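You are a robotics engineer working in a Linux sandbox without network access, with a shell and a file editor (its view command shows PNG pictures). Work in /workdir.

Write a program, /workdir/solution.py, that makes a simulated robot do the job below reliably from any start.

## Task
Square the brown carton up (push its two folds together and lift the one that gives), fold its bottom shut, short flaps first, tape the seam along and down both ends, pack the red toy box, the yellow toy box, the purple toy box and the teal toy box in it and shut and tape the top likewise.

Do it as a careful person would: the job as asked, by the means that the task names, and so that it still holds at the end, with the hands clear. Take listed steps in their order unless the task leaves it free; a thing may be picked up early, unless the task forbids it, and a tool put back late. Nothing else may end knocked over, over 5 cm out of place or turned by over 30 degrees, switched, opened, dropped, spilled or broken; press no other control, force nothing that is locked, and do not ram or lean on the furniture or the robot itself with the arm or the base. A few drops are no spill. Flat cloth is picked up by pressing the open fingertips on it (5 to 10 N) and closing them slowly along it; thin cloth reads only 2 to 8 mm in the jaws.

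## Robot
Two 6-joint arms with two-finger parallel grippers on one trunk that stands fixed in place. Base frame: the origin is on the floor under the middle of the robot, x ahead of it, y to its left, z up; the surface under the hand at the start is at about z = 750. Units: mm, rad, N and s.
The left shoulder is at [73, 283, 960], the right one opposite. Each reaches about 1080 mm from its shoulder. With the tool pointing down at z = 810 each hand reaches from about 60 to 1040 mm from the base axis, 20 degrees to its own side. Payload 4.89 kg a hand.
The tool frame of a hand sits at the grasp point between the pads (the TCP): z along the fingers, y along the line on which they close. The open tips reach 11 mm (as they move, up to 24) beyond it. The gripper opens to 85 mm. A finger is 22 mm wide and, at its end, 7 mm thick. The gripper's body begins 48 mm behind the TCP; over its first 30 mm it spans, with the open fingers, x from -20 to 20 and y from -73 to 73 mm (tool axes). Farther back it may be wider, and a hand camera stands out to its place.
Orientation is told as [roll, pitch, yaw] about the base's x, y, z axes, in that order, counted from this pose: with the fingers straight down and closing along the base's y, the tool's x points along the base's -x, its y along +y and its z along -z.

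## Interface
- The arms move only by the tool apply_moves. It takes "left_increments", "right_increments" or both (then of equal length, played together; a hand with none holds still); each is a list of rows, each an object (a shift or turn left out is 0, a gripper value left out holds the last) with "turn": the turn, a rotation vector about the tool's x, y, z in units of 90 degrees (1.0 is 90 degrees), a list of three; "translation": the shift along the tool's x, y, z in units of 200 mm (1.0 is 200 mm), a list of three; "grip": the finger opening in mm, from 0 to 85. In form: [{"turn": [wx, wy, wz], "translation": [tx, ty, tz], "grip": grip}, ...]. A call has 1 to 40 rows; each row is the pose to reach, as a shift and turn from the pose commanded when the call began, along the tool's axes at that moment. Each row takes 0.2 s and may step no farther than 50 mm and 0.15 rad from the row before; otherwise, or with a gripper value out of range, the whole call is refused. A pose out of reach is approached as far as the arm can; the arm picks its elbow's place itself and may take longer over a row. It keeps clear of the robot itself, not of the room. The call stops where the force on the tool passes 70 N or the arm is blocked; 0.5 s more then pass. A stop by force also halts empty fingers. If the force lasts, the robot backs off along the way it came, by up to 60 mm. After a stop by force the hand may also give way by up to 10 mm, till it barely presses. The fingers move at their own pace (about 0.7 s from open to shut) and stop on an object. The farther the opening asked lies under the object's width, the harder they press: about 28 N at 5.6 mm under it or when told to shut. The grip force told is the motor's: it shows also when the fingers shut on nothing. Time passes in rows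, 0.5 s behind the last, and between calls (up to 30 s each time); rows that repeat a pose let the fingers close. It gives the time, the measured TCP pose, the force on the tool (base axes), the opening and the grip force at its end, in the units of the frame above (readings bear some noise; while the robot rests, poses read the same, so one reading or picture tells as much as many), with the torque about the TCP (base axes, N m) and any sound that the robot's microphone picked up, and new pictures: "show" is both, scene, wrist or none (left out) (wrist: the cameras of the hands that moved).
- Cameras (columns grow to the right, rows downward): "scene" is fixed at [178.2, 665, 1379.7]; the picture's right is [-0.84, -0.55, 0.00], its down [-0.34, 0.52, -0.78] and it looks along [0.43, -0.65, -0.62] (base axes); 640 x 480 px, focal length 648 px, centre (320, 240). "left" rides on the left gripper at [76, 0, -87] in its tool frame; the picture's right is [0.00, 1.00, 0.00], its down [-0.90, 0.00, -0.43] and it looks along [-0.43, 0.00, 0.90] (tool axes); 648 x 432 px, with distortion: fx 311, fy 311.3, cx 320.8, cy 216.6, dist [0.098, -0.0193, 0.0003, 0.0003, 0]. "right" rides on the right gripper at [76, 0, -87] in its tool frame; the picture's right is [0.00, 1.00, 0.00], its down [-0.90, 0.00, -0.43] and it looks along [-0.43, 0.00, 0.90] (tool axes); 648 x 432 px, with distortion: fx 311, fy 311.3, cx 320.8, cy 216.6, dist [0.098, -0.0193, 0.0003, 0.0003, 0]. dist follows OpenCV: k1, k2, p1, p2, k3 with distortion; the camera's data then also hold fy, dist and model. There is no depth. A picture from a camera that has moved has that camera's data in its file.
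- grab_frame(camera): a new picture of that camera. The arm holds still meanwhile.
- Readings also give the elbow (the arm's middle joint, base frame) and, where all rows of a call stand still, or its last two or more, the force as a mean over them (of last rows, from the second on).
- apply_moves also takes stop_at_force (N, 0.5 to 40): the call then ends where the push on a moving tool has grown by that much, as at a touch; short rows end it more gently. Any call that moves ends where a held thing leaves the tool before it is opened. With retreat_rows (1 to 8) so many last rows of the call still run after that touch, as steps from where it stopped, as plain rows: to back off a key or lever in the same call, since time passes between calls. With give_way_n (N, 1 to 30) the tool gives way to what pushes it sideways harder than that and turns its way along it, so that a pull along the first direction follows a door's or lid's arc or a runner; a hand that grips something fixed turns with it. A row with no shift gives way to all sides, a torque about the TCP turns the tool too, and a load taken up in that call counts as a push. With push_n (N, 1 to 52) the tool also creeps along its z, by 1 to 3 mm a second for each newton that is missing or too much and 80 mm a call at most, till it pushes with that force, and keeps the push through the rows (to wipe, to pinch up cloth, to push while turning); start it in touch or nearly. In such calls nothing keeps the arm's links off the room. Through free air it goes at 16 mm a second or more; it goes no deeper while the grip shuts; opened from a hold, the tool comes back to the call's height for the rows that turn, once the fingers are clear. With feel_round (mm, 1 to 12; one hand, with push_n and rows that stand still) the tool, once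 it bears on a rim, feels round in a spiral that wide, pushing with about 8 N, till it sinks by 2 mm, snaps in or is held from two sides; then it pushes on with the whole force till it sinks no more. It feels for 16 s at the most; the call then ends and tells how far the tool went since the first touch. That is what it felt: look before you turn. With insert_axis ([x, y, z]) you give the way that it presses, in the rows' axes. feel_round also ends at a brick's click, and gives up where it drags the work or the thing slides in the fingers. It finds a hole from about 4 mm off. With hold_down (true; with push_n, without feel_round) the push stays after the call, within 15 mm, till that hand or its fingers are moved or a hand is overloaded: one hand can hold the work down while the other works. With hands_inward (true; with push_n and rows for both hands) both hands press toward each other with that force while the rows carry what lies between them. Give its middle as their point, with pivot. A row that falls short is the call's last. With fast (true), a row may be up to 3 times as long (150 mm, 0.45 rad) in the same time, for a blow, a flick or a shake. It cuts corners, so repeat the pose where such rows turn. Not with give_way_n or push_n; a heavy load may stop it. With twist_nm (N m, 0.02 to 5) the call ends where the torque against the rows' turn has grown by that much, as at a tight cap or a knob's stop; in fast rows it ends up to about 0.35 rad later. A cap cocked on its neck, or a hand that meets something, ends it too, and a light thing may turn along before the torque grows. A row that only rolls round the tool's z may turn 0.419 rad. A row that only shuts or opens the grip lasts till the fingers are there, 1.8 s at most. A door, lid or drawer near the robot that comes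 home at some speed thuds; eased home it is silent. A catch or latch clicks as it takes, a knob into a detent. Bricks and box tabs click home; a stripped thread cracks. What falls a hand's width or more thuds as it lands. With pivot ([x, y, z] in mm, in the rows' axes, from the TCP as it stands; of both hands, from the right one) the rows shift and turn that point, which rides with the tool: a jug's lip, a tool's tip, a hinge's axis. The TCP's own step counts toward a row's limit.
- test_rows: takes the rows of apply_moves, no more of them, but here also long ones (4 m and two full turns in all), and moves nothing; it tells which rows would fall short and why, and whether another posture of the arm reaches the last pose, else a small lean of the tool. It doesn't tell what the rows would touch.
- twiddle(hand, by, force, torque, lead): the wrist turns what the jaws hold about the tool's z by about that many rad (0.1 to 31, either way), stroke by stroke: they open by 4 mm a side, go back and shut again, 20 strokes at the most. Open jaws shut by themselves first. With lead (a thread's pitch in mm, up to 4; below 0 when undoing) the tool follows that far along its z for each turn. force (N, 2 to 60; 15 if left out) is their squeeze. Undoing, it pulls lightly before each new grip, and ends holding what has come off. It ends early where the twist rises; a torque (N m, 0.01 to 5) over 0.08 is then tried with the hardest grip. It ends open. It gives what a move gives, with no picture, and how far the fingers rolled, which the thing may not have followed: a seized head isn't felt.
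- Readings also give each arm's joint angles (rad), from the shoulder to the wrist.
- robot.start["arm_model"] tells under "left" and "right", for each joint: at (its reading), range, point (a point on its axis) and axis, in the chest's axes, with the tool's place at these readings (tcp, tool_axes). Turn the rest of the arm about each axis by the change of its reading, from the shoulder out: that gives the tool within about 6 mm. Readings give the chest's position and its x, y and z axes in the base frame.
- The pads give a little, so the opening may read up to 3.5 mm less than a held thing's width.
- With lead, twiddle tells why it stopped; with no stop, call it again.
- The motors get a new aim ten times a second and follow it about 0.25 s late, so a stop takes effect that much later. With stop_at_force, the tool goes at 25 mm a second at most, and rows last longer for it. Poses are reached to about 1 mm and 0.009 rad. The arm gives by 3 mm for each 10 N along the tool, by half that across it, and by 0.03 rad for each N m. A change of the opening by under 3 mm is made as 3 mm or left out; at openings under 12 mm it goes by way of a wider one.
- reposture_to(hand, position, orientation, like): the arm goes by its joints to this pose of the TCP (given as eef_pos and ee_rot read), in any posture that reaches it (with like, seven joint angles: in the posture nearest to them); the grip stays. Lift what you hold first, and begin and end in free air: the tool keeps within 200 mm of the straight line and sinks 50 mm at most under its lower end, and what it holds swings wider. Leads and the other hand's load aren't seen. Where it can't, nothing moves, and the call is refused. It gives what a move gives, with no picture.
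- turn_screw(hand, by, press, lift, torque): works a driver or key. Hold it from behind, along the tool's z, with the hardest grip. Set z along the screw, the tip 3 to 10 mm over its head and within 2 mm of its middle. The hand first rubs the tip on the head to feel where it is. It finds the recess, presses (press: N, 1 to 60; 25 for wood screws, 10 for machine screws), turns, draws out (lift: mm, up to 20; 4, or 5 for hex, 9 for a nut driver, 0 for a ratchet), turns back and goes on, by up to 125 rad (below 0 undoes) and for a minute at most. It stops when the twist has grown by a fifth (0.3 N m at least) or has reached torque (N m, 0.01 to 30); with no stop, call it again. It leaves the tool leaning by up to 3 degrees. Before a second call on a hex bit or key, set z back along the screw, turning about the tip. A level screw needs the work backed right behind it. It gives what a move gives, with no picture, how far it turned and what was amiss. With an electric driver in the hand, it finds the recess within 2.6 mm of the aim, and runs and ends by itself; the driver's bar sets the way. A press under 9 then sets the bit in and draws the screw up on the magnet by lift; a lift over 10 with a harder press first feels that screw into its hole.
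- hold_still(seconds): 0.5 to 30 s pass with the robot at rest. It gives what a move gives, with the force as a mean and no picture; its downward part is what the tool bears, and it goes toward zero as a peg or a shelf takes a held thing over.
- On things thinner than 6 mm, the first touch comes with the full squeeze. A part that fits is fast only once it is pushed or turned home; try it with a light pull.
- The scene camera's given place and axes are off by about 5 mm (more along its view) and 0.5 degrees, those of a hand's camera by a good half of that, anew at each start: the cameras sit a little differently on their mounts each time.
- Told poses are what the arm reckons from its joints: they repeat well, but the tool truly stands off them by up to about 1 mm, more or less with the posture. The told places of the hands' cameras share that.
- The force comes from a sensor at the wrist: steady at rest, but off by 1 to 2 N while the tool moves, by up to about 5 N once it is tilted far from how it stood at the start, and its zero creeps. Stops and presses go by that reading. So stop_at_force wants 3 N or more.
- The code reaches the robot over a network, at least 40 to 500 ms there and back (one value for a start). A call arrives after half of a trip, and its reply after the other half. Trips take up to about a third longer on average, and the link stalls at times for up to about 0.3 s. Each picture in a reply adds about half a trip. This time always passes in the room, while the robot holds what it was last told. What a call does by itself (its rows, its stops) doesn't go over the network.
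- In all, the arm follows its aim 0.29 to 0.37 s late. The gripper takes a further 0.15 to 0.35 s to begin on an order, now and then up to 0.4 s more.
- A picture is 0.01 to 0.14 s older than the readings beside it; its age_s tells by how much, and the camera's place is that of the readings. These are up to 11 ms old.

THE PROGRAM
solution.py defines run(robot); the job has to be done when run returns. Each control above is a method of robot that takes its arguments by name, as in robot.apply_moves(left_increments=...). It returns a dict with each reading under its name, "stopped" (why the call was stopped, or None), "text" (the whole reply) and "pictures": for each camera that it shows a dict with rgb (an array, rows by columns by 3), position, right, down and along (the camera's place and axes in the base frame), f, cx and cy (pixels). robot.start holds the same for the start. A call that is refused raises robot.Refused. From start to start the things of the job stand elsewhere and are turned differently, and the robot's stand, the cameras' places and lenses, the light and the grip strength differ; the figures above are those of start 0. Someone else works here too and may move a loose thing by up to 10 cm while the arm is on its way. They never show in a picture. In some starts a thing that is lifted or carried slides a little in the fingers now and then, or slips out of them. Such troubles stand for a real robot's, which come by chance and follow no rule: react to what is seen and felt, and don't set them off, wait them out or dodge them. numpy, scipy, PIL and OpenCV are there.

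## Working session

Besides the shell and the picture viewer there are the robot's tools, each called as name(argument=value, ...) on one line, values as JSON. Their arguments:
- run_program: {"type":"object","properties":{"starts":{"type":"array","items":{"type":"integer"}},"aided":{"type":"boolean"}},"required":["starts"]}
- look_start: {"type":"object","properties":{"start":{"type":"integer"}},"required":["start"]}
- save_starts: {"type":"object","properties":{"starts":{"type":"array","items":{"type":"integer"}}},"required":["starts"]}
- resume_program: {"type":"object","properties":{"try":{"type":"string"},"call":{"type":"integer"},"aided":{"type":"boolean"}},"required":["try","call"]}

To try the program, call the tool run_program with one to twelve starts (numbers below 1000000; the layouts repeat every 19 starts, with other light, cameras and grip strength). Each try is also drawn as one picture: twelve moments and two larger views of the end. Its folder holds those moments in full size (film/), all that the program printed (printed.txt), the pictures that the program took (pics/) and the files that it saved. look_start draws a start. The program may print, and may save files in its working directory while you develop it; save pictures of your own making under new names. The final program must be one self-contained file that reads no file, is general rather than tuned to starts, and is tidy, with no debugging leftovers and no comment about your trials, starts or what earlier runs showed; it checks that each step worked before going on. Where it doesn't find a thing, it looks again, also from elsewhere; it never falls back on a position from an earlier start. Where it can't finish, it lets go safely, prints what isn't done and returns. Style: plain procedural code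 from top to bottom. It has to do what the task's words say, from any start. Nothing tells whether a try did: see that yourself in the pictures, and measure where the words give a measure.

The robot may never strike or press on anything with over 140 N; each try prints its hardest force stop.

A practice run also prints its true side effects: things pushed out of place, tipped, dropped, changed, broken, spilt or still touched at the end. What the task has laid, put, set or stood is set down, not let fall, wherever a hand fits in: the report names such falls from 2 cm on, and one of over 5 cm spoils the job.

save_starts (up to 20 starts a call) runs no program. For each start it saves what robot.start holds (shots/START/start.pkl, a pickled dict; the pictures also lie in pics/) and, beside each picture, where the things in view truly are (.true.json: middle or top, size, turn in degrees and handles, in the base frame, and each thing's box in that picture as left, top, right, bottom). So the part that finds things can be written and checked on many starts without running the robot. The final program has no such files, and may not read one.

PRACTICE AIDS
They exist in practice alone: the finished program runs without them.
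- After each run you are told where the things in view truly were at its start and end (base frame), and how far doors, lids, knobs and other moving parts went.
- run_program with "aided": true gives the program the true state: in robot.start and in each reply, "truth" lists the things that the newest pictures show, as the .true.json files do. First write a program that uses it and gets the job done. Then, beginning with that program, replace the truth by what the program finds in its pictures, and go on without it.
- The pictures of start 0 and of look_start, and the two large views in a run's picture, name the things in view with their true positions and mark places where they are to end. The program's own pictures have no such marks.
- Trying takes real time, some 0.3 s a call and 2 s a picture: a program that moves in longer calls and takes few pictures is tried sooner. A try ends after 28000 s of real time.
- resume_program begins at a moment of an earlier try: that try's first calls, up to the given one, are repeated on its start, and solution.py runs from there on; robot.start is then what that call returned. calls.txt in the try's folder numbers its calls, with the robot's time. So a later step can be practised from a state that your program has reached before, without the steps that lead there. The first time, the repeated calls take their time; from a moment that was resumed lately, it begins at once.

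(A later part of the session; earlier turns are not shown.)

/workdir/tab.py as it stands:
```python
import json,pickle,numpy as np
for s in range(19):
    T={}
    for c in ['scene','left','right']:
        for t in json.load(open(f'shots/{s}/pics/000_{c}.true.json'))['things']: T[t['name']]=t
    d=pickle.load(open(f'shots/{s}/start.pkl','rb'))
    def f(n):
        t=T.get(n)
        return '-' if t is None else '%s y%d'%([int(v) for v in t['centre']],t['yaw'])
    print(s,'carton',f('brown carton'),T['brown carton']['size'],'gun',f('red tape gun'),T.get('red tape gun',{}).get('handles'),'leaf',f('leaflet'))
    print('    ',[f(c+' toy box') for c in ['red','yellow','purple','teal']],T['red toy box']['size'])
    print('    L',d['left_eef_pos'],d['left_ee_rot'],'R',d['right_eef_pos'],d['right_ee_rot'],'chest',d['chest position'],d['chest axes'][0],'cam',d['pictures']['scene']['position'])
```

```bash
cd /workdir; sed -i "s/T\['brown carton'\]\['size'\],//; s/,T\['red toy box'\]\['size'\]//" tab.py; python3 tab.py
```

```text
0 carton [521, -210, 752] y-95 gun [516, -571, 779] y10 [[427.0, -604.0, 779.0]] leaf [856, -169, 883] y-85
     ['[406, 64, 770] y171', '[465, 261, 770] y-133', '[653, 79, 770] y80', '[538, 65, 770] y9']
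    L [702.6, 344.8, 1016.3] [0.0, 0.0, 0.0] R [589.8, -280.7, 1086.2] [0.0, 0.0, 0.0] chest [0.1, -0.0, 960.0] [1.0, 0.0, 0.0] cam [ 178.2  665.  1379.7]
1 carton [487, -160, 752] y-90 gun [516, -571, 779] y10 [[427.0, -604.0, 779.0]] leaf [821, -235, 883] y-90
     ['[440, 224, 770] y-95', '[604, 19, 770] y106', '[596, 206, 770] y90', '[382, 90, 770] y116']
    L [666.8, 261.0, 1073.3] [0.0, 0.0, 0.0] R [632.2, -306.4, 1038.5] [0.002, 0.001, 0.002] chest [-0.0, 0.3, 960.0] [1.0, 0.0004, 0.0] cam [ 131.7  649.6 1344.4]
2 carton [465, -271, 752] y-82 gun - None leaf -
     ['[378, -39, 770] y-92', '[462, 96, 770] y48', '[540, -29, 770] y79', '[649, 79, 770] y26']
    L [556.6, 65.3, 1083.2] [0.0, 0.0, 0.0] R [489.4, -388.3, 989.4] [0.0, 0.0, 0.0] chest [-0.1, 0.4, 960.1] [1.0, 0.0004, 0.0] cam [ 264.  -847.  1446.5]
3 carton [775, -152, 752] y-75 gun - None leaf [926, 88, 883] y-56
     ['[541, 104, 770] y-135', '[677, 7, 770] y-73', '[452, 15, 770] y-52', '[504, 224, 770] y-70']
    L [623.0, 181.0, 982.4] [0.0, -0.002, 0.0] R [524.0, -198.4, 1086.9] [0.0, 0.002, -0.002] chest [-0.0, 0.0, 960.1] [1.0, 0.0, 0.0] cam [ 768.2 -634.2 1637.3]
4 carton - gun [416, -521, 779] y10 [[327.0, -554.0, 779.0]] leaf [739, -169, 883] y-93
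     ['[310, 65, 770] y-115', '[419, 76, 770] y177', '[533, 90, 770] y84', '[342, 206, 770] y155']
    L [595.8, 291.5, 1044.5] [0.0, -0.002, 0.002] R [644.2, -363.1, 1058.6] [-0.004, -0.002, 0.0] chest [0.1, -0.1, 960.0] [1.0, 0.0004, 0.0] cam [  -14.6 -1018.7  1634.3]
5 carton [444, -149, 752] y-71 gun - None leaf [738, -251, 883] y-89
     ['[330, 66, 770] y-94', '[444, 250, 770] y33', '[617, 23, 770] y-65', '[486, 86, 770] y90']
    L [527.6, 189.0, 1067.1] [0.0, 0.0, 0.0] R [527.8, -188.1, 1043.4] [0.0, 0.0, 0.0] chest [-0.1, -0.2, 959.9] [1.0, 0.0, 0.0] cam [ 182.9 -660.8 1526.6]
6 carton [510, -54, 752] y-92 gun - None leaf [774, -198, 883] y-84
     ['[322, 28, 770] y135', '[376, 206, 770] y180', '[678, 137, 770] y-10', '[519, 148, 770] y70']
    L [649.9, 299.6, 998.2] [0.0, 0.0, 0.0] R [578.2, -172.5, 1033.5] [0.0, 0.0, 0.0] chest [0.0, 0.2, 959.9] [1.0, 0.0, 0.0] cam [  18.4  623.6 1386.1]
7 carton [460, -100, 752] y-74 gun [466, -471, 779] y10 [[377.0, -504.0, 779.0]] leaf [756, -64, 883] y-82
     ['[521, 105, 770] y-41', '[398, 238, 770] y49', '[642, 247, 770] y-167', '[549, 276, 770] y173']
    L [514.8, 294.9, 995.5] [0.002, -0.002, -0.002] R [662.2, -183.5, 989.1] [0.0, 0.0, 0.0] chest [-0.0, 0.1, 960.0] [1.0, 0.0, 0.0] cam [  69.5  452.3 1561.5]
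8 carton - gun - None leaf [721, -185, 883] y-90
     ['[555, 46, 770] y6', '[300, 249, 770] y137', '[438, 100, 770] y4', '[506, 238, 770] y-137']
    L [542.5, 286.5, 982.9] [0.0, 0.0, 0.004] R [587.1, -172.2, 1042.9] [0.0, -0.002, 0.0] chest [-0.2, -0.0, 959.9] [1.0, 0.0, 0.0] cam [   4.1 -691.9 1410.5]
9 carton - gun - None leaf [773, -161, 883] y-87
     ['[671, 181, 770] y99', '[377, 320, 770] y-117', '[495, 147, 770] y-45', '[602, 314, 770] y74']
    L [680.4, 408.2, 1069.1] [0.0, 0.0, 0.0] R [558.8, -43.5, 1084.7] [0.0, 0.0, 0.0] chest [-0.1, -0.0, 960.0] [1.0, 0.0, 0.0] cam [ 311.7 -668.  1528.1]
10 carton - gun [416, -571, 779] y10 [[327.0, -604.0, 779.0]] leaf [675, -203, 883] y-75
     ['[265, 11, 770] y23', '[477, 18, 770] y180', '[604, 97, 770] y-120', '[466, 199, 770] y54']
    L [540.5, 148.3, 1073.8] [0.0, 0.0, 0.0] R [661.0, -345.0, 1048.2] [0.0, 0.002, 0.0] chest [-0.1, -0.0, 960.0] [1.0, 0.0004, 0.0] cam [ 256.1 -738.5 1484.4]
11 carton - gun - None leaf [836, -131, 883] y-82
     ['[446, 94, 770] y92', '[454, 290, 770] y-174', '[594, 130, 770] y112', '[560, 254, 770] y172']
    L [667.6, 435.6, 1079.9] [0.0, 0.0, 0.0] R [642.3, -209.3, 1055.0] [0.0, 0.0, 0.0] chest [-0.1, 0.1, 959.9] [1.0, 0.0, 0.0] cam [ 146.1 -649.9 1481.2]
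12 carton [434, -29, 752] y-69 gun - None leaf [799, -202, 883] y-88
     ['[601, 167, 770] y-44', '[619, 32, 770] y-136', '[482, 322, 770] y144', '[351, 270, 770] y75']
    L [623.7, 421.5, 1069.0] [0.0, -0.001, 0.0] R [548.4, -117.8, 1065.2] [0.0, -0.001, 0.0] chest [-0.0, 0.1, 960.2] [1.0, 0.0, 0.0] cam [ -45.7 1038.  1631.7]
13 carton - gun [416, -471, 779] y10 [[327.0, -504.0, 779.0]] leaf [768, -4, 883] y-89
     ['[410, 137, 770] y-122', '[337, 294, 770] y101', '[540, 225, 770] y-178', '[280, 166, 770] y-136']
    L [540.2, 460.5, 1041.7] [0.0, 0.0, 0.002] R [626.5, -169.0, 990.8] [0.003, 0.002, 0.004] chest [-0.0, -0.1, 959.7] [1.0, 0.0004, 0.0] cam [ -95.6 -536.3 1448.1]
14 carton [537, -260, 752] y-90 gun - None leaf -
     ['[452, -73, 770] y-14', '[466, 83, 770] y56', '[697, -98, 770] y-178', '[618, 134, 770] y141']
    L [542.5, 141.6, 1081.0] [0.0, 0.0, 0.0] R [512.4, -319.4, 1023.0] [0.0, -0.002, 0.0] chest [0.0, -0.1, 960.0] [1.0, 0.0, 0.0] cam [ 113.9 -742.1 1487. ]
15 carton [497, -259, 752] y-55 gun - None leaf [863, -187, 883] y-92
     ['[469, 94, 770] y-107', '[451, -46, 770] y-155', '[642, -26, 770] y-106', '[595, 115, 770] y86']
    L [616.5, 108.2, 1022.2] [0.0, 0.0, 0.0] R [521.2, -286.6, 1065.4] [0.004, 0.0, 0.0] chest [0.1, 0.1, 960.1] [1.0, 0.0, 0.0] cam [ -22.9 -669.7 1411.8]
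16 carton [737, -164, 752] y-41 gun [1016, -428, 779] y55 [[977.0, -514.0, 779.0]] leaf [993, 66, 883] y-42
     ['[537, -128, 770] y-35', '[397, 3, 770] y156', '[622, 18, 770] y-15', '[719, 171, 770] y132']
    L [605.2, 142.7, 999.5] [0.0, -0.002, 0.0] R [667.5, -338.4, 1034.3] [0.0, 0.0, 0.0] chest [-0.0, 0.0, 960.0] [1.0, 0.0, 0.0] cam [ 101.7 -119.  1620.3]
17 carton [503, -231, 752] y-96 gun - None leaf -
     ['[506, -50, 770] y77', '[446, 60, 770] y70', '[580, 76, 770] y98', '[665, 220, 770] y-146']
    L [548.4, 116.4, 1089.8] [0.0, 0.002, 0.002] R [560.8, -304.1, 1085.9] [0.001, -0.002, 0.0] chest [0.2, -0.1, 960.1] [1.0, 0.0004, 0.0] cam [  57.3 -609.  1533.5]
18 carton [446, -108, 752] y-101 gun - None leaf [771, -185, 883] y-90
     ['[481, 73, 770] y-25', '[333, 246, 770] y55', '[636, 169, 770] y30', '[519, 245, 770] y-30']
    L [542.9, 273.4, 1041.3] [0.0, 0.0, 0.002] R [570.6, -220.6, 1000.3] [0.0, 0.0, 0.0] chest [0.1, -0.2, 959.8] [1.0, 0.0, 0.0] cam [ 101.9 -697.3 1438.7]
```

look_start(start=16)

```text
time: 0.0
left_eef_pos: [605.2, 142.7, 999.5]
left_ee_rot: [0.0, -0.002, 0.0]
left_contact_force: [0.0, 0.0, 0.0]
left_moment: [0.0, 0.0, 0.0]
left_grip_width: 85.1
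left_gripper_force: 0.0
left_joint angles: [0.25, 0.298, 0.0, 1.597, 1.897, 1.571, 0.25]
left_elbow: [179.0, 382.3, 1366.0]
right_eef_pos: [667.5, -338.4, 1034.3]
right_ee_rot: [0.0, 0.0, 0.0]
right_contact_force: [0.0, 0.0, 0.0]
right_moment: [0.0, 0.0, 0.0]
right_grip_width: 85.1
right_gripper_force: 0.1
right_joint angles: [-0.087, 0.279, 0.0, 1.529, 1.808, 1.571, -0.087]
right_elbow: [177.0, -423.0, 1369.0]
chest position: [-0.0, 0.0, 960.0]
chest axes: [[1.0, 0.0, 0.0], [0.0, 1.0, 0.0], [0.0, 0.0, 1.0]]
pictures: runs/002_start16/pics/000_scene.png, runs/002_start16/pics/000_right.png, runs/002_start16/pics/000_left.png
```

```bash
cd /workdir; python3 -c "
from PIL import Image
im=Image.open('shots/18/pics/000_scene.png').crop((370,30,640,360)); im.resize((1080,1320),Image.LANCZOS).save('view/a.png')
im=Image.open('shots/11/pics/000_scene.png').crop((310,20,640,320)); im.resize((1320,1200),Image.LANCZOS).save('view/b.png')
"; ls . pics
```

```text
.:
pics
runs
shots
start0
tab.py
view

pics:
```

View /workdir/view/b.png

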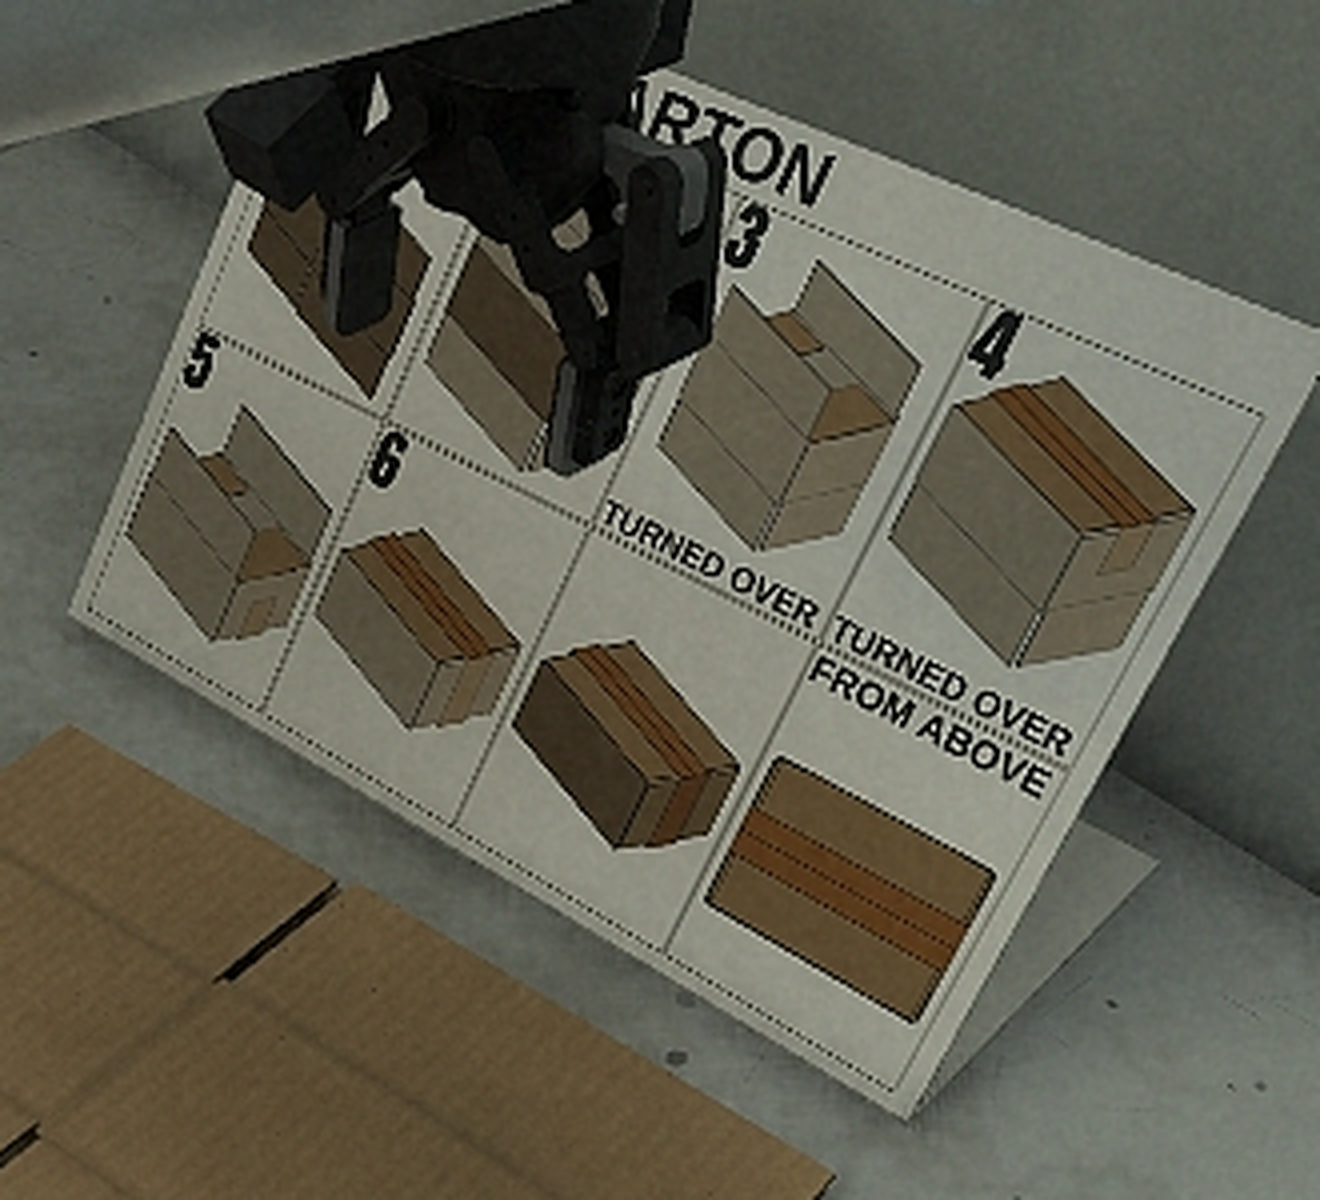

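```bash
mkdir -p /workdir/dev; cd /workdir/dev; cat > base.py <<'E'
import numpy as np, cv2, json, os, sys, time
from scipy.spatial.transform import Rotation as Rot
np.set_printoptions(precision=1, suppress=True, linewidth=200)
R0 = np.diag([-1.0, 1.0, -1.0])
HANDS = ("left", "right")
S = {}
def V(*a): return np.array(a, float)
def unit(v):
    v = np.asarray(v, float); return v / np.linalg.norm(v)
def rot(axis, deg): return Rot.from_rotvec(unit(axis) * np.radians(deg)).as_matrix()
def pose(p, R):
    T = np.eye(4); T[:3, :3] = R; T[:3, 3] = p; return T
def frame(z, x=None, y=None):
    z = unit(z)
    if x is not None:
        x = unit(np.asarray(x, float) - z * np.dot(x, z)); y = np.cross(z, x)
    else:
        y = unit(np.asarray(y, float) - z * np.dot(y, z)); x = np.cross(y, z)
    return np.column_stack([x, y, z])
def shifted(T, d): return pose(T[:3, 3] + np.asarray(d, float), T[:3, :3])
def about(T, point, axis, deg):
    R = rot(axis, deg); return pose(point + R @ (T[:3, 3] - point), R @ T[:3, :3])
def measured(hand, r=None):
    r = r or S["last"]
    return pose(r[hand + "_eef_pos"], Rot.from_euler("xyz", r[hand + "_ee_rot"]).as_matrix() @ R0)
def force(hand): return np.array(S["last"][hand + "_contact_force"], float)
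def begin(robot):
    S["robot"] = robot; S["last"] = robot.start; S["n"] = 0
    S["cmd"] = {h: measured(h) for h in HANDS}
    S["truth"] = {}
    note(robot.start)
def note(r):
    S["last"] = r
    for t in r.get("truth") or []: S["truth"][t["name"]] = t
def sync(*hands):
    for h in hands or HANDS: S["cmd"][h] = measured(h)
def blend(A, B, t):
    w = Rot.from_matrix(A[:3, :3].T @ B[:3, :3]).as_rotvec()
    return pose(A[:3, 3] + t * (B[:3, 3] - A[:3, 3]), A[:3, :3] @ Rot.from_rotvec(t * w).as_matrix())
def gap(A, B):
    return np.linalg.norm(B[:3, 3] - A[:3, 3]), Rot.from_matrix(A[:3, :3].T @ B[:3, :3]).magnitude()
def move(left=None, right=None, gl=None, gr=None, step=40.0, turn=0.13, rest=0, tag="", quiet=False, **opt):
    ways = {}
    for h, w, g in (("left", left, gl), ("right", right, gr)):
        if w is None and g is None: continue
        w = [S["cmd"][h]] if w is None else (list(w) if isinstance(w, (list, tuple)) else [w])
        ways[h] = w
    grips = {"left": gl, "right": gr}
    legs = max(len(w) for w in ways.values())
    for h in ways: ways[h] = [S["cmd"][h]] + ways[h] + [ways[h][-1]] * (legs - len(ways[h]))
    rows = {h: [] for h in ways}
    for k in range(legs):
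        n = 1
        for h in ways:
            d, a = gap(ways[h][k], ways[h][k + 1]); n = max(n, int(np.ceil(d / step - 1e-6)), int(np.ceil(a / turn - 1e-6)))
        for h in ways: rows[h] += [blend(ways[h][k], ways[h][k + 1], (i + 1) / n) for i in range(n)]
    for h in ways: rows[h] += [rows[h][-1]] * rest
    total = len(next(iter(rows.values())))
    show = opt.pop("show", None)
    i = 0
    while i < total:
        j = min(total, i + 40)
        for h in ways:
            for k in range(i, j):
                if gap(S["cmd"][h], rows[h][k])[1] > 2.9: j = k; break
        args = dict(opt)
        for h in ways:
            C = S["cmd"][h]; inc = []
            for T in rows[h][i:j]:
                D = np.linalg.inv(C) @ T
                row = {"translation": (D[:3, 3] / 200).tolist(), "turn": (Rot.from_matrix(D[:3, :3]).as_rotvec() / (np.pi / 2)).tolist()}
                if grips[h] is not None: row["grip"] = float(grips[h])
                inc.append(row)
            args[h + "_increments"] = inc
        if show and j == total: args["show"] = show
        r = S["robot"].apply_moves(**args); note(r); S["n"] += 1
        for h in ways: S["cmd"][h] = rows[h][j - 1]
        if r["stopped"] or "push_n" in opt or "give_way_n" in opt: sync(*ways)
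        if r["stopped"]: break
        i = j
    if not quiet: report(tag, list(ways))
    return r
def report(tag, hands=HANDS):
    r = S["last"]
    s = "#%d t=%.1f %s" % (S["n"], r["time"], tag)
    for h in hands:
        M = measured(h); d, a = gap(M, S["cmd"][h])
        s += " | %s p=%s e=%s/%.1fd F=%s w=%.1f" % (h[0].upper(), M[:3, 3], M[:3, 3] - S["cmd"][h][:3, 3], np.degrees(a), force(h), r[h + "_grip_width"])
    if r["stopped"]: s += " STOP: " + str(r["stopped"])
    known = ("time", "left_", "right_", "chest", "pictures", "truth")
    extra = [l for l in r["text"].split("\n") if l and not l.startswith(known)]
    if extra: s += " TXT: " + " / ".join(extra)[:400]
    print(s)
def snap(cam):
    r = S["robot"].grab_frame(camera=cam); S["n"] += 1
    for t in r.get("truth") or []: S["truth"][t["name"]] = t
    return r["pictures"][cam]
CAM_R = np.column_stack([[0, 1, 0], [-0.9023, 0, -0.4311], [-0.4311, 0, 0.9023]])
CAM_P = V(76, 0, -87)
def view_pose(eye, target, right):
    C = pose(eye, frame(np.asarray(target, float) - np.asarray(eye, float), x=right))
    return C @ np.linalg.inv(pose(CAM_P, CAM_R))
def down(p, yaw=0.0): return pose(p, rot([0, 0, 1], yaw) @ R0)
def tprint(*keys):
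    for n, t in S["truth"].items():
        if not keys or any(k in n for k in keys):
            print("   ", n, {k: v for k, v in t.items() if k in ("centre", "top", "yaw", "tilt", "now", "pivot", "axis", "size")})
E
cat > mk.sh <<'E'
#!/bin/bash
# usage: mk.sh file1 file2 ... -> solution.py
cd /workdir/dev; cat "$@" > ../solution.py; python3 -m py_compile ../solution.py && echo ok
E
chmod +x mk.sh
cat > e1.py <<'E'
def run(robot):
    begin(robot)
    print(os.getcwd(), os.listdir('.'), [m for m in dir(robot) if not m.startswith('_')])
    print(robot.start.keys())
    g = V(516, -571, 779)
    move(right=view_pose(g + V(-60, 0, 300), g, [0, 1, 0]), show="wrist", tag="top")
    print(S["last"]["text"]); print(S["last"].keys())
    n = V(660, -530, 779)
    move(right=view_pose(n + V(-60, 0, 170), n, [0, 1, 0]), show="wrist", tag="nose top")
    move(right=view_pose(n + V(-60, 0, 220), n, [0, 1, 0]), tag="up")
    move(right=view_pose(n + V(0, 150, 130), n, [1, 0, 0]), show="wrist", tag="nose from left")
    move(right=view_pose(n + V(-60, 0, 250), n, [0, 1, 0]), tag="up")
    move(right=view_pose(n + V(0, -150, 130), n, [-1, 0, 0]), show="wrist", tag="nose from right")
    move(right=view_pose(g + V(-60, -220, 180), g, [-1, 0, 0]), show="wrist", tag="from right")
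    move(right=view_pose(n + V(-60, 0, 300), n, [0, 1, 0]), tag="up")
    move(right=view_pose(V(540, -190, 1080), V(800, -169, 890), [0, 1, 0]), show="wrist", tag="leaflet")
    tprint()
E
./mk.sh base.py e1.py
```

```text
ok
```

run_program(starts=[0], aided=true)

```text
start 0: the program ran to its end; ended at 23 s after 9 calls; force stops 0; side effects: none; picture: runs/003_start0/film.png
truly, at the start (base frame, mm): brown carton middle [521.0, -210.0, 752.0], turned -95.0 degrees; red toy box middle [406.0, 64.0, 770.0], turned 171.0 degrees; brown carton inside top [477.0, -206.0, 828.0], turned -95.0 degrees; yellow toy box middle [465.0, 261.0, 770.0], turned -133.0 degrees; purple toy box middle [653.0, 79.0, 770.0], turned 80.0 degrees; teal toy box middle [538.0, 65.0, 770.0], turned 9.0 degrees; brown carton back top flap middle [596.0, -368.0, 761.0], turned to 0.0 degrees (shut 90.0, open 0.0); brown carton front top flap middle [610.0, -218.0, 752.0], turned to 0.0 degrees (shut 90.0, open 0.0); brown carton left top flap middle [609.0, -183.0, 758.0], turned to 0.0 degrees (shut 90.0, open 0.0); brown carton back wall middle [507.0, -359.0, 761.0], turned to 178.0 degrees (shut 90.0, open 0.0); brown carton left wall middle [525.0, -175.0, 758.0], turned to 2.0 degrees (shut 90.0, open 0.0); brown carton back bottom flap middle [419.0, -351.0, 761.0], turned to 0.0 degrees (shut 90.0, open 0.0); brown carton front bottom flap middle [433.0, -202.0, 752.0], turned to 0.0 degrees (shut 90.0, open 0.0); brown carton left bottom flap middle [440.0, -167.0, 758.0], turned to 0.0 degrees (shut 90.0, open 0.0); leaflet middle [856.0, -169.0, 883.0], turned -85.0 degrees; red tape gun middle [516.0, -571.0, 779.0], turned 10.0 degrees
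truly, at the end (base frame, mm): brown carton middle [521.0, -210.0, 752.0], turned -95.0 degrees; red toy box middle [406.0, 64.0, 770.0], turned 171.0 degrees; brown carton inside top [477.0, -206.0, 828.0], turned -95.0 degrees; yellow toy box middle [465.0, 261.0, 770.0], turned -133.0 degrees; purple toy box middle [653.0, 79.0, 770.0], turned 80.0 degrees; teal toy box middle [538.0, 65.0, 770.0], turned 9.0 degrees; brown carton left top flap middle [609.0, -183.0, 758.0], turned to 0.0 degrees (shut 90.0, open 0.0); leaflet middle [856.0, -169.0, 883.0], turned -85.0 degrees; brown carton front top flap middle [610.0, -218.0, 752.0], turned to 0.0 degrees (shut 90.0, open 0.0); brown carton left wall middle [525.0, -175.0, 758.0], turned to 2.0 degrees (shut 90.0, open 0.0); brown carton back top flap middle [596.0, -368.0, 761.0], turned to 0.0 degrees (shut 90.0, open 0.0); brown carton left bottom flap middle [440.0, -167.0, 758.0], turned to 0.0 degrees (shut 90.0, open 0.0); brown carton back wall middle [507.0, -359.0, 761.0], turned to 178.0 degrees (shut 90.0, open 0.0); brown carton front bottom flap middle [433.0, -202.0, 752.0], turned to 0.0 degrees (shut 90.0, open 0.0); brown carton back bottom flap middle [419.0, -351.0, 761.0], turned to 0.0 degrees (shut 90.0, open 0.0)
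truly, parts that move: brown carton back top flap turns from 90 (shut) to 0 (open) degrees: 0 at the start, 0 to 0 on the way, 0 at the end; brown carton front top flap turns from 90 (shut) to 0 (open) degrees: 0 at the start, 0 to 0 on the way, 0 at the end; brown carton left top flap turns from 90 (shut) to 0 (open) degrees: 0 at the start, 0 to 0 on the way, 0 at the end; brown carton back wall turns from 90 (shut) to 0 (open) degrees: 178 at the start, 178 to 178 on the way, 178 at the end; brown carton left wall turns from 90 (shut) to 0 (open) degrees: 2 at the start, 2 to 2 on the way, 2 at the end; brown carton back bottom flap turns from 90 (shut) to 0 (open) degrees: 0 at the start, 0 to 0 on the way, 0 at the end; brown carton front bottom flap turns from 90 (shut) to 0 (open) degrees: 0 at the start, 0 to 0 on the way, 0 at the end; brown carton left bottom flap turns from 90 (shut) to 0 (open) degrees: 0 at the start, 0 to 0 on the way, 0 at the end
about the tool's z of: [2.793, -3.142]
    brown carton {'centre': [521.0, -210.0, 752.0], 'size': [220.0, 101.0, 4.0], 'yaw': -95.0, 'tilt': 0}
    red toy box {'centre': [406.0, 64.0, 770.0], 'size': [52.0, 96.0, 40.0], 'yaw': 171.0, 'tilt': 0}
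    brown carton inside {'top': [477.0, -206.0, 828.0], 'size': [208.0, 138.0], 'yaw': -95.0}
    yellow toy box {'centre': [465.0, 261.0, 770.0], 'size': [52.0, 96.0, 40.0], 'yaw': -133.0, 'tilt': 0}
    purple toy box {'centre': [653.0, 79.0, 770.0], 'size': [52.0, 96.0, 40.0], 'yaw': 80.0, 'tilt': 0}
    teal toy box {'centre': [538.0, 65.0, 770.0], 'size': [52.0, 96.0, 40.0], 'yaw': 9.0, 'tilt': 0}
    brown carton back top flap {'centre': [596.0, -368.0, 761.0], 'axis': [0.09, 1.0, 0.0], 'pivot': [558.0, -364.0, 761.0], 'now': 0.0}
    brown carton front top flap {'centre': [610.0, -218.0, 752.0], 'axis': [-0.09, -1.0, 0.0], 'pivot': [572.0, -215.0, 752.0], 'now': 0.0}
    brown carton left top flap {'centre': [609.0, -183.0, 758.0], 'axis': [0.09, 1.0, -0.03], 'pivot': [571.0, -179.0, 758.0], 'now': 0.0}
    brown carton back wall {'centre': [507.0, -359.0, 761.0], 'axis': [-1.0, 0.09, 0.0], 'pivot': [497.0, -469.0, 759.0], 'now': 178.0}
    brown carton left wall {'centre': [525.0, -175.0, 758.0], 'axis': [-1.0, 0.09, 0.0], 'pivot': [518.0, -250.0, 759.0], 'now': 2.0}
    brown carton back bottom flap {'centre': [419.0, -351.0, 761.0], 'axis': [-0.09, -1.0, 0.0], 'pivot': [457.0, -354.0, 761.0], 'now': 0.0}
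    brown carton front bottom flap {'centre': [433.0, -202.0, 752.0], 'axis': [0.09, 1.0, 0.0], 'pivot': [471.0, -205.0, 752.0], 'now': 0.0}
    brown carton left bottom flap {'centre': [440.0, -167.0, 758.0], 'axis': [-0.09, -1.0, 0.03], 'pivot': [478.0, -171.0, 758.0], 'now': 0.0}
    leaflet {'centre': [856.0, -169.0, 883.0], 'size': [420.0, 193.0, 265.0], 'yaw': -85.0, 'tilt': 0}
    red tape gun {'centre': [516.0, -571.0, 779.0], 'size': [307.0, 125.0, 58.0], 'yaw': 10.0, 'tilt': 0}
    brown carton right wall {'centre': [504.0, -394.0, 754.0], 'axis': [-1.0, 0.09, 0.0], 'pivot': [511.0, -320.0, 753.0], 'now': 2.0}
    brown carton right top flap {'centre': [589.0, -402.0, 754.0], 'axis': [-0.09, -1.0, 0.03], 'pivot': [551.0, -399.0, 754.0], 'now': -0.0}
    brown carton right bottom flap {'centre': [420.0, -386.0, 754.0], 'axis': [0.09, 1.0, -0.03], 'pivot': [458.0, -390.0, 754.0], 'now': -0.0}
    short tower {'centre': [613.0, -1090.0, 789.0], 'size': [51.0, 44.0, 78.0], 'yaw': 135.0, 'tilt': 0}
```

```bash
cd /workdir/runs/003_start0; ls . pics film; head -42 printed.txt | cut -c1-400; cat calls.txt | cut -c1-200
```

```text
.:
calls.txt
film
film.png
pics
printed.txt
solution.py

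film:
00_0s.png
01_0s.png
02_5s.png
03_5s.png
04_12s.png
05_12s.png
06_17s.png
07_17s.png
08_23s.png
09_23s.png
10_23s.png
11_23s.png

pics:
000_left.json
000_left.png
000_right.json
000_right.png
000_scene.json
000_scene.png
001_right.json
001_right.png
002_right.json
002_right.png
005_right.json
005_right.png
008_right.json
008_right.png
009_right.json
009_right.png
012_right.json
012_right.png
/workdir/runs/003_start0 ['.link', 'solution.py', 'printed.txt', 'pics'] ['Refused', 'start']
dict_keys(['stopped', 'text', 'time', 'left_eef_pos', 'left_ee_rot', 'left_contact_force', 'left_moment', 'left_grip_width', 'left_gripper_force', 'left_joint angles', 'left_elbow', 'right_eef_pos', 'right_ee_rot', 'right_contact_force', 'right_moment', 'right_grip_width', 'right_gripper_force', 'right_joint angles', 'right_elbow', 'chest position', 'chest axes', 'truth', 'pictures', 'arm_model'])
#1 t=2.5 top | R p=[ 507.5 -571.   975.9] e=[-0.8  0.  -0.1]/0.2d F=[-0.9  0.2  0.7] w=85.1 TXT: right joints allow a turn about the tool's z of: [3.491, -2.443]
time: 2.5
left_eef_pos: [702.5, 344.9, 1016.4]
left_ee_rot: [0.0, -0.002, 0.0]
left_contact_force: [-0.7, 0.2, 0.2]
left_moment: [-0.01, -0.09, 0.0]
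left_grip_width: 85.1
left_gripper_force: 0.0
left_joint angles: [-0.093, 0.368, 0.0, 1.456, 1.826, 1.571, -0.093]
left_elbow: [212.8, 427.0, 1355.9]
right_eef_pos: [507.5, -571.0, 975.9]
right_ee_rot: [0.002, 0.251, -0.002]
right_contact_force: [-0.9, 0.2, 0.7]
right_moment: [-0.02, -0.17, 0.0]
right_grip_width: 85.1
right_gripper_force: 0.0
right_joint angles: [-0.546, 0.126, 0.0, 1.838, 1.745, 1.698, -0.531]
right_elbow: [109.1, -442.0, 1381.9]
right joints allow a turn about the tool's z of: [3.491, -2.443]
chest position: [-0.0, 0.2, 960.0]
chest axes: [[1.0, -0.0001, 0.0002], [0.0001, 1.0, -0.0002], [-0.0002, 0.0002, 1.0]]
dict_keys(['stopped', 'text', 'time', 'left_eef_pos', 'left_ee_rot', 'left_contact_force', 'left_moment', 'left_grip_width', 'left_gripper_force', 'left_joint angles', 'left_elbow', 'right_eef_pos', 'right_ee_rot', 'right_contact_force', 'right_moment', 'right_grip_width', 'right_gripper_force', 'right_joint angles', 'right_elbow', "right joints allow a turn about the tool's z of", 'chest position
#2 t=4.4 nose top | R p=[ 666.1 -529.7  855.1] e=[-0.2  0.3  0.7]/0.2d F=[-0.5  0.1  0.1] w=85.1 TXT: right joints allow a turn about the tool's z of: [3.316, -2.618]
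#3 t=5.5 up | R p=[ 658.8 -530.1  900.1] e=[-0.5 -0.1  0.3]/0.1d F=[-0.3  0.2 -0.4] w=85.1 TXT: right joints allow a turn about the tool's z of: [3.316, -2.618]
#4 t=8.8 nose from left | R p=[ 659.4 -484.2  859.4] e=[-0.6  0.2 -0.2]/0.1d F=[-1.7 -1.4 -0.7] w=85.1 TXT: right joints allow a turn about the tool's z of: [1.571, -4.363]
#5 t=12.1 up | R p=[ 656.1 -529.9  928.3] e=[-0.1  0.1  0.2]/0.3d F=[-0.3  0.7  0. ] w=85.1 TXT: right joints allow a turn about the tool's z of: [3.316, -2.618]
#6 t=15.4 nose from right | R p=[ 659.8 -575.5  859.8] e=[-0.2  0.1  0.2]/0.2d F=[0.5 0.8 1. ] w=85.1 TXT: right joints allow a turn about the tool's z of: [5.236, -0.698]
#7 t=17.3 from right | R p=[ 478.5 -686.7  913.5] e=[-0.5  0.4 -0.6]/0.4d F=[1.  0.2 0.4] w=85.1 TXT: right joints allow a turn about the tool's z of: [5.585, -0.524]
#8 t=20.6 up | R p=[ 652.4 -529.4  976.1] e=[0.1 0.6 0.1]/0.1d F=[-0.5  0.1  0. ] w=85.1 TXT: right joints allow a turn about the tool's z of: [3.316, -2.618]
#9 t=23.0 leaflet | R p=[ 647.5 -182.7 1039.6] e=[-0.5  0.1  0. ]/0.3d F=[-0.5 -1.7 -0.6] w=85.1 TXT: right joints allow a turn about the tool's z of: [2.793, -3.142]
    brown carton {'centre': [521.0, -210.0, 752.0], 'size': [220.0, 101.0, 4.0], 'yaw': -95.0, 'tilt': 0}
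    red toy box {'centre': [406.0, 64.0, 770.0], 'size': [52.0, 96.0, 40.0], 'yaw': 171.0, 'tilt': 0}
    brown carton inside {'top': [477.0, -206.0, 828.0], 'size': [208.0, 138.0], 'yaw': -95.0}
    yellow toy box {'centre': [465.0, 261.0, 770.0], 'size': [52.0, 96.0, 40.0], 'yaw': -133.0, 'tilt': 0}
    purple toy box {'centre': [653.0, 79.0, 770.0], 'size': [52.0, 96.0, 40.0], 'yaw': 80.0, 'tilt': 0}
    teal toy box {'centre': [538.0, 65.0, 770.0], 'size': [52.0, 96.0, 40.0], 'yaw': 9.0, 'tilt': 0}
    brown carton back top flap {'centre': [596.0, -368.0, 761.0], 'axis': [0.09, 1.0, 0.0], 'pivot': [558.0, -364.0, 761.0], 'now': 0.0}
    brown carton front top flap {'centre': [610.0, -218.0, 752.0], 'axis': [-0.09, -1.0, 0.0], 'pivot': [572.0, -215.0, 752.0], 'now': 0.0}
    brown carton left top flap {'centre': [609.0, -183.0, 758.0], 'axis': [0.09, 1.0, -0.03], 'pivot': [571.0, -179.0, 758.0], 'now': 0.0}
    brown carton back wall {'centre': [507.0, -359.0, 761.0], 'axis': [-1.0, 0.09, 0.0], 'pivot': [497.0, -469.0, 759.0], 'now': 178.0}
1 2.5 s apply_moves
2 4.4 s apply_moves
3 5.5 s apply_moves
4 8.8 s apply_moves
5 12.1 s apply_moves
6 15.4 s apply_moves
7 17.3 s apply_moves
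8 20.6 s apply_moves
9 23.0 s apply_moves
```

```bash
cd /workdir; cat > dev/mont.py <<'E'
import sys,glob
from PIL import Image, ImageDraw
# mont.py out cols scale files...
out,cols,sc=sys.argv[1],int(sys.argv[2]),float(sys.argv[3])
fs=sys.argv[4:]
ims=[Image.open(f).convert('RGB') for f in fs]
w=int(max(i.width for i in ims)*sc);h=int(max(i.height for i in ims)*sc)
W=Image.new('RGB',(w*cols,h*((len(ims)+cols-1)//cols)))
for k,(i,f) in enumerate(zip(ims,fs)):
    i=i.resize((int(i.width*sc),int(i.height*sc)),Image.LANCZOS)
    ImageDraw.Draw(i).text((3,3),f.split('/')[-1],fill=(255,255,0))
    W.paste(i,((k%cols)*w,(k//cols)*h))
W.save('/workdir/view/'+out+'.png')
E
cd runs/003_start0/pics; python3 /workdir/dev/mont.py a 2 1.5 001_right.png 002_right.png 005_right.png 008_right.png 009_right.png 012_right.png
```

```text
(no output)
```

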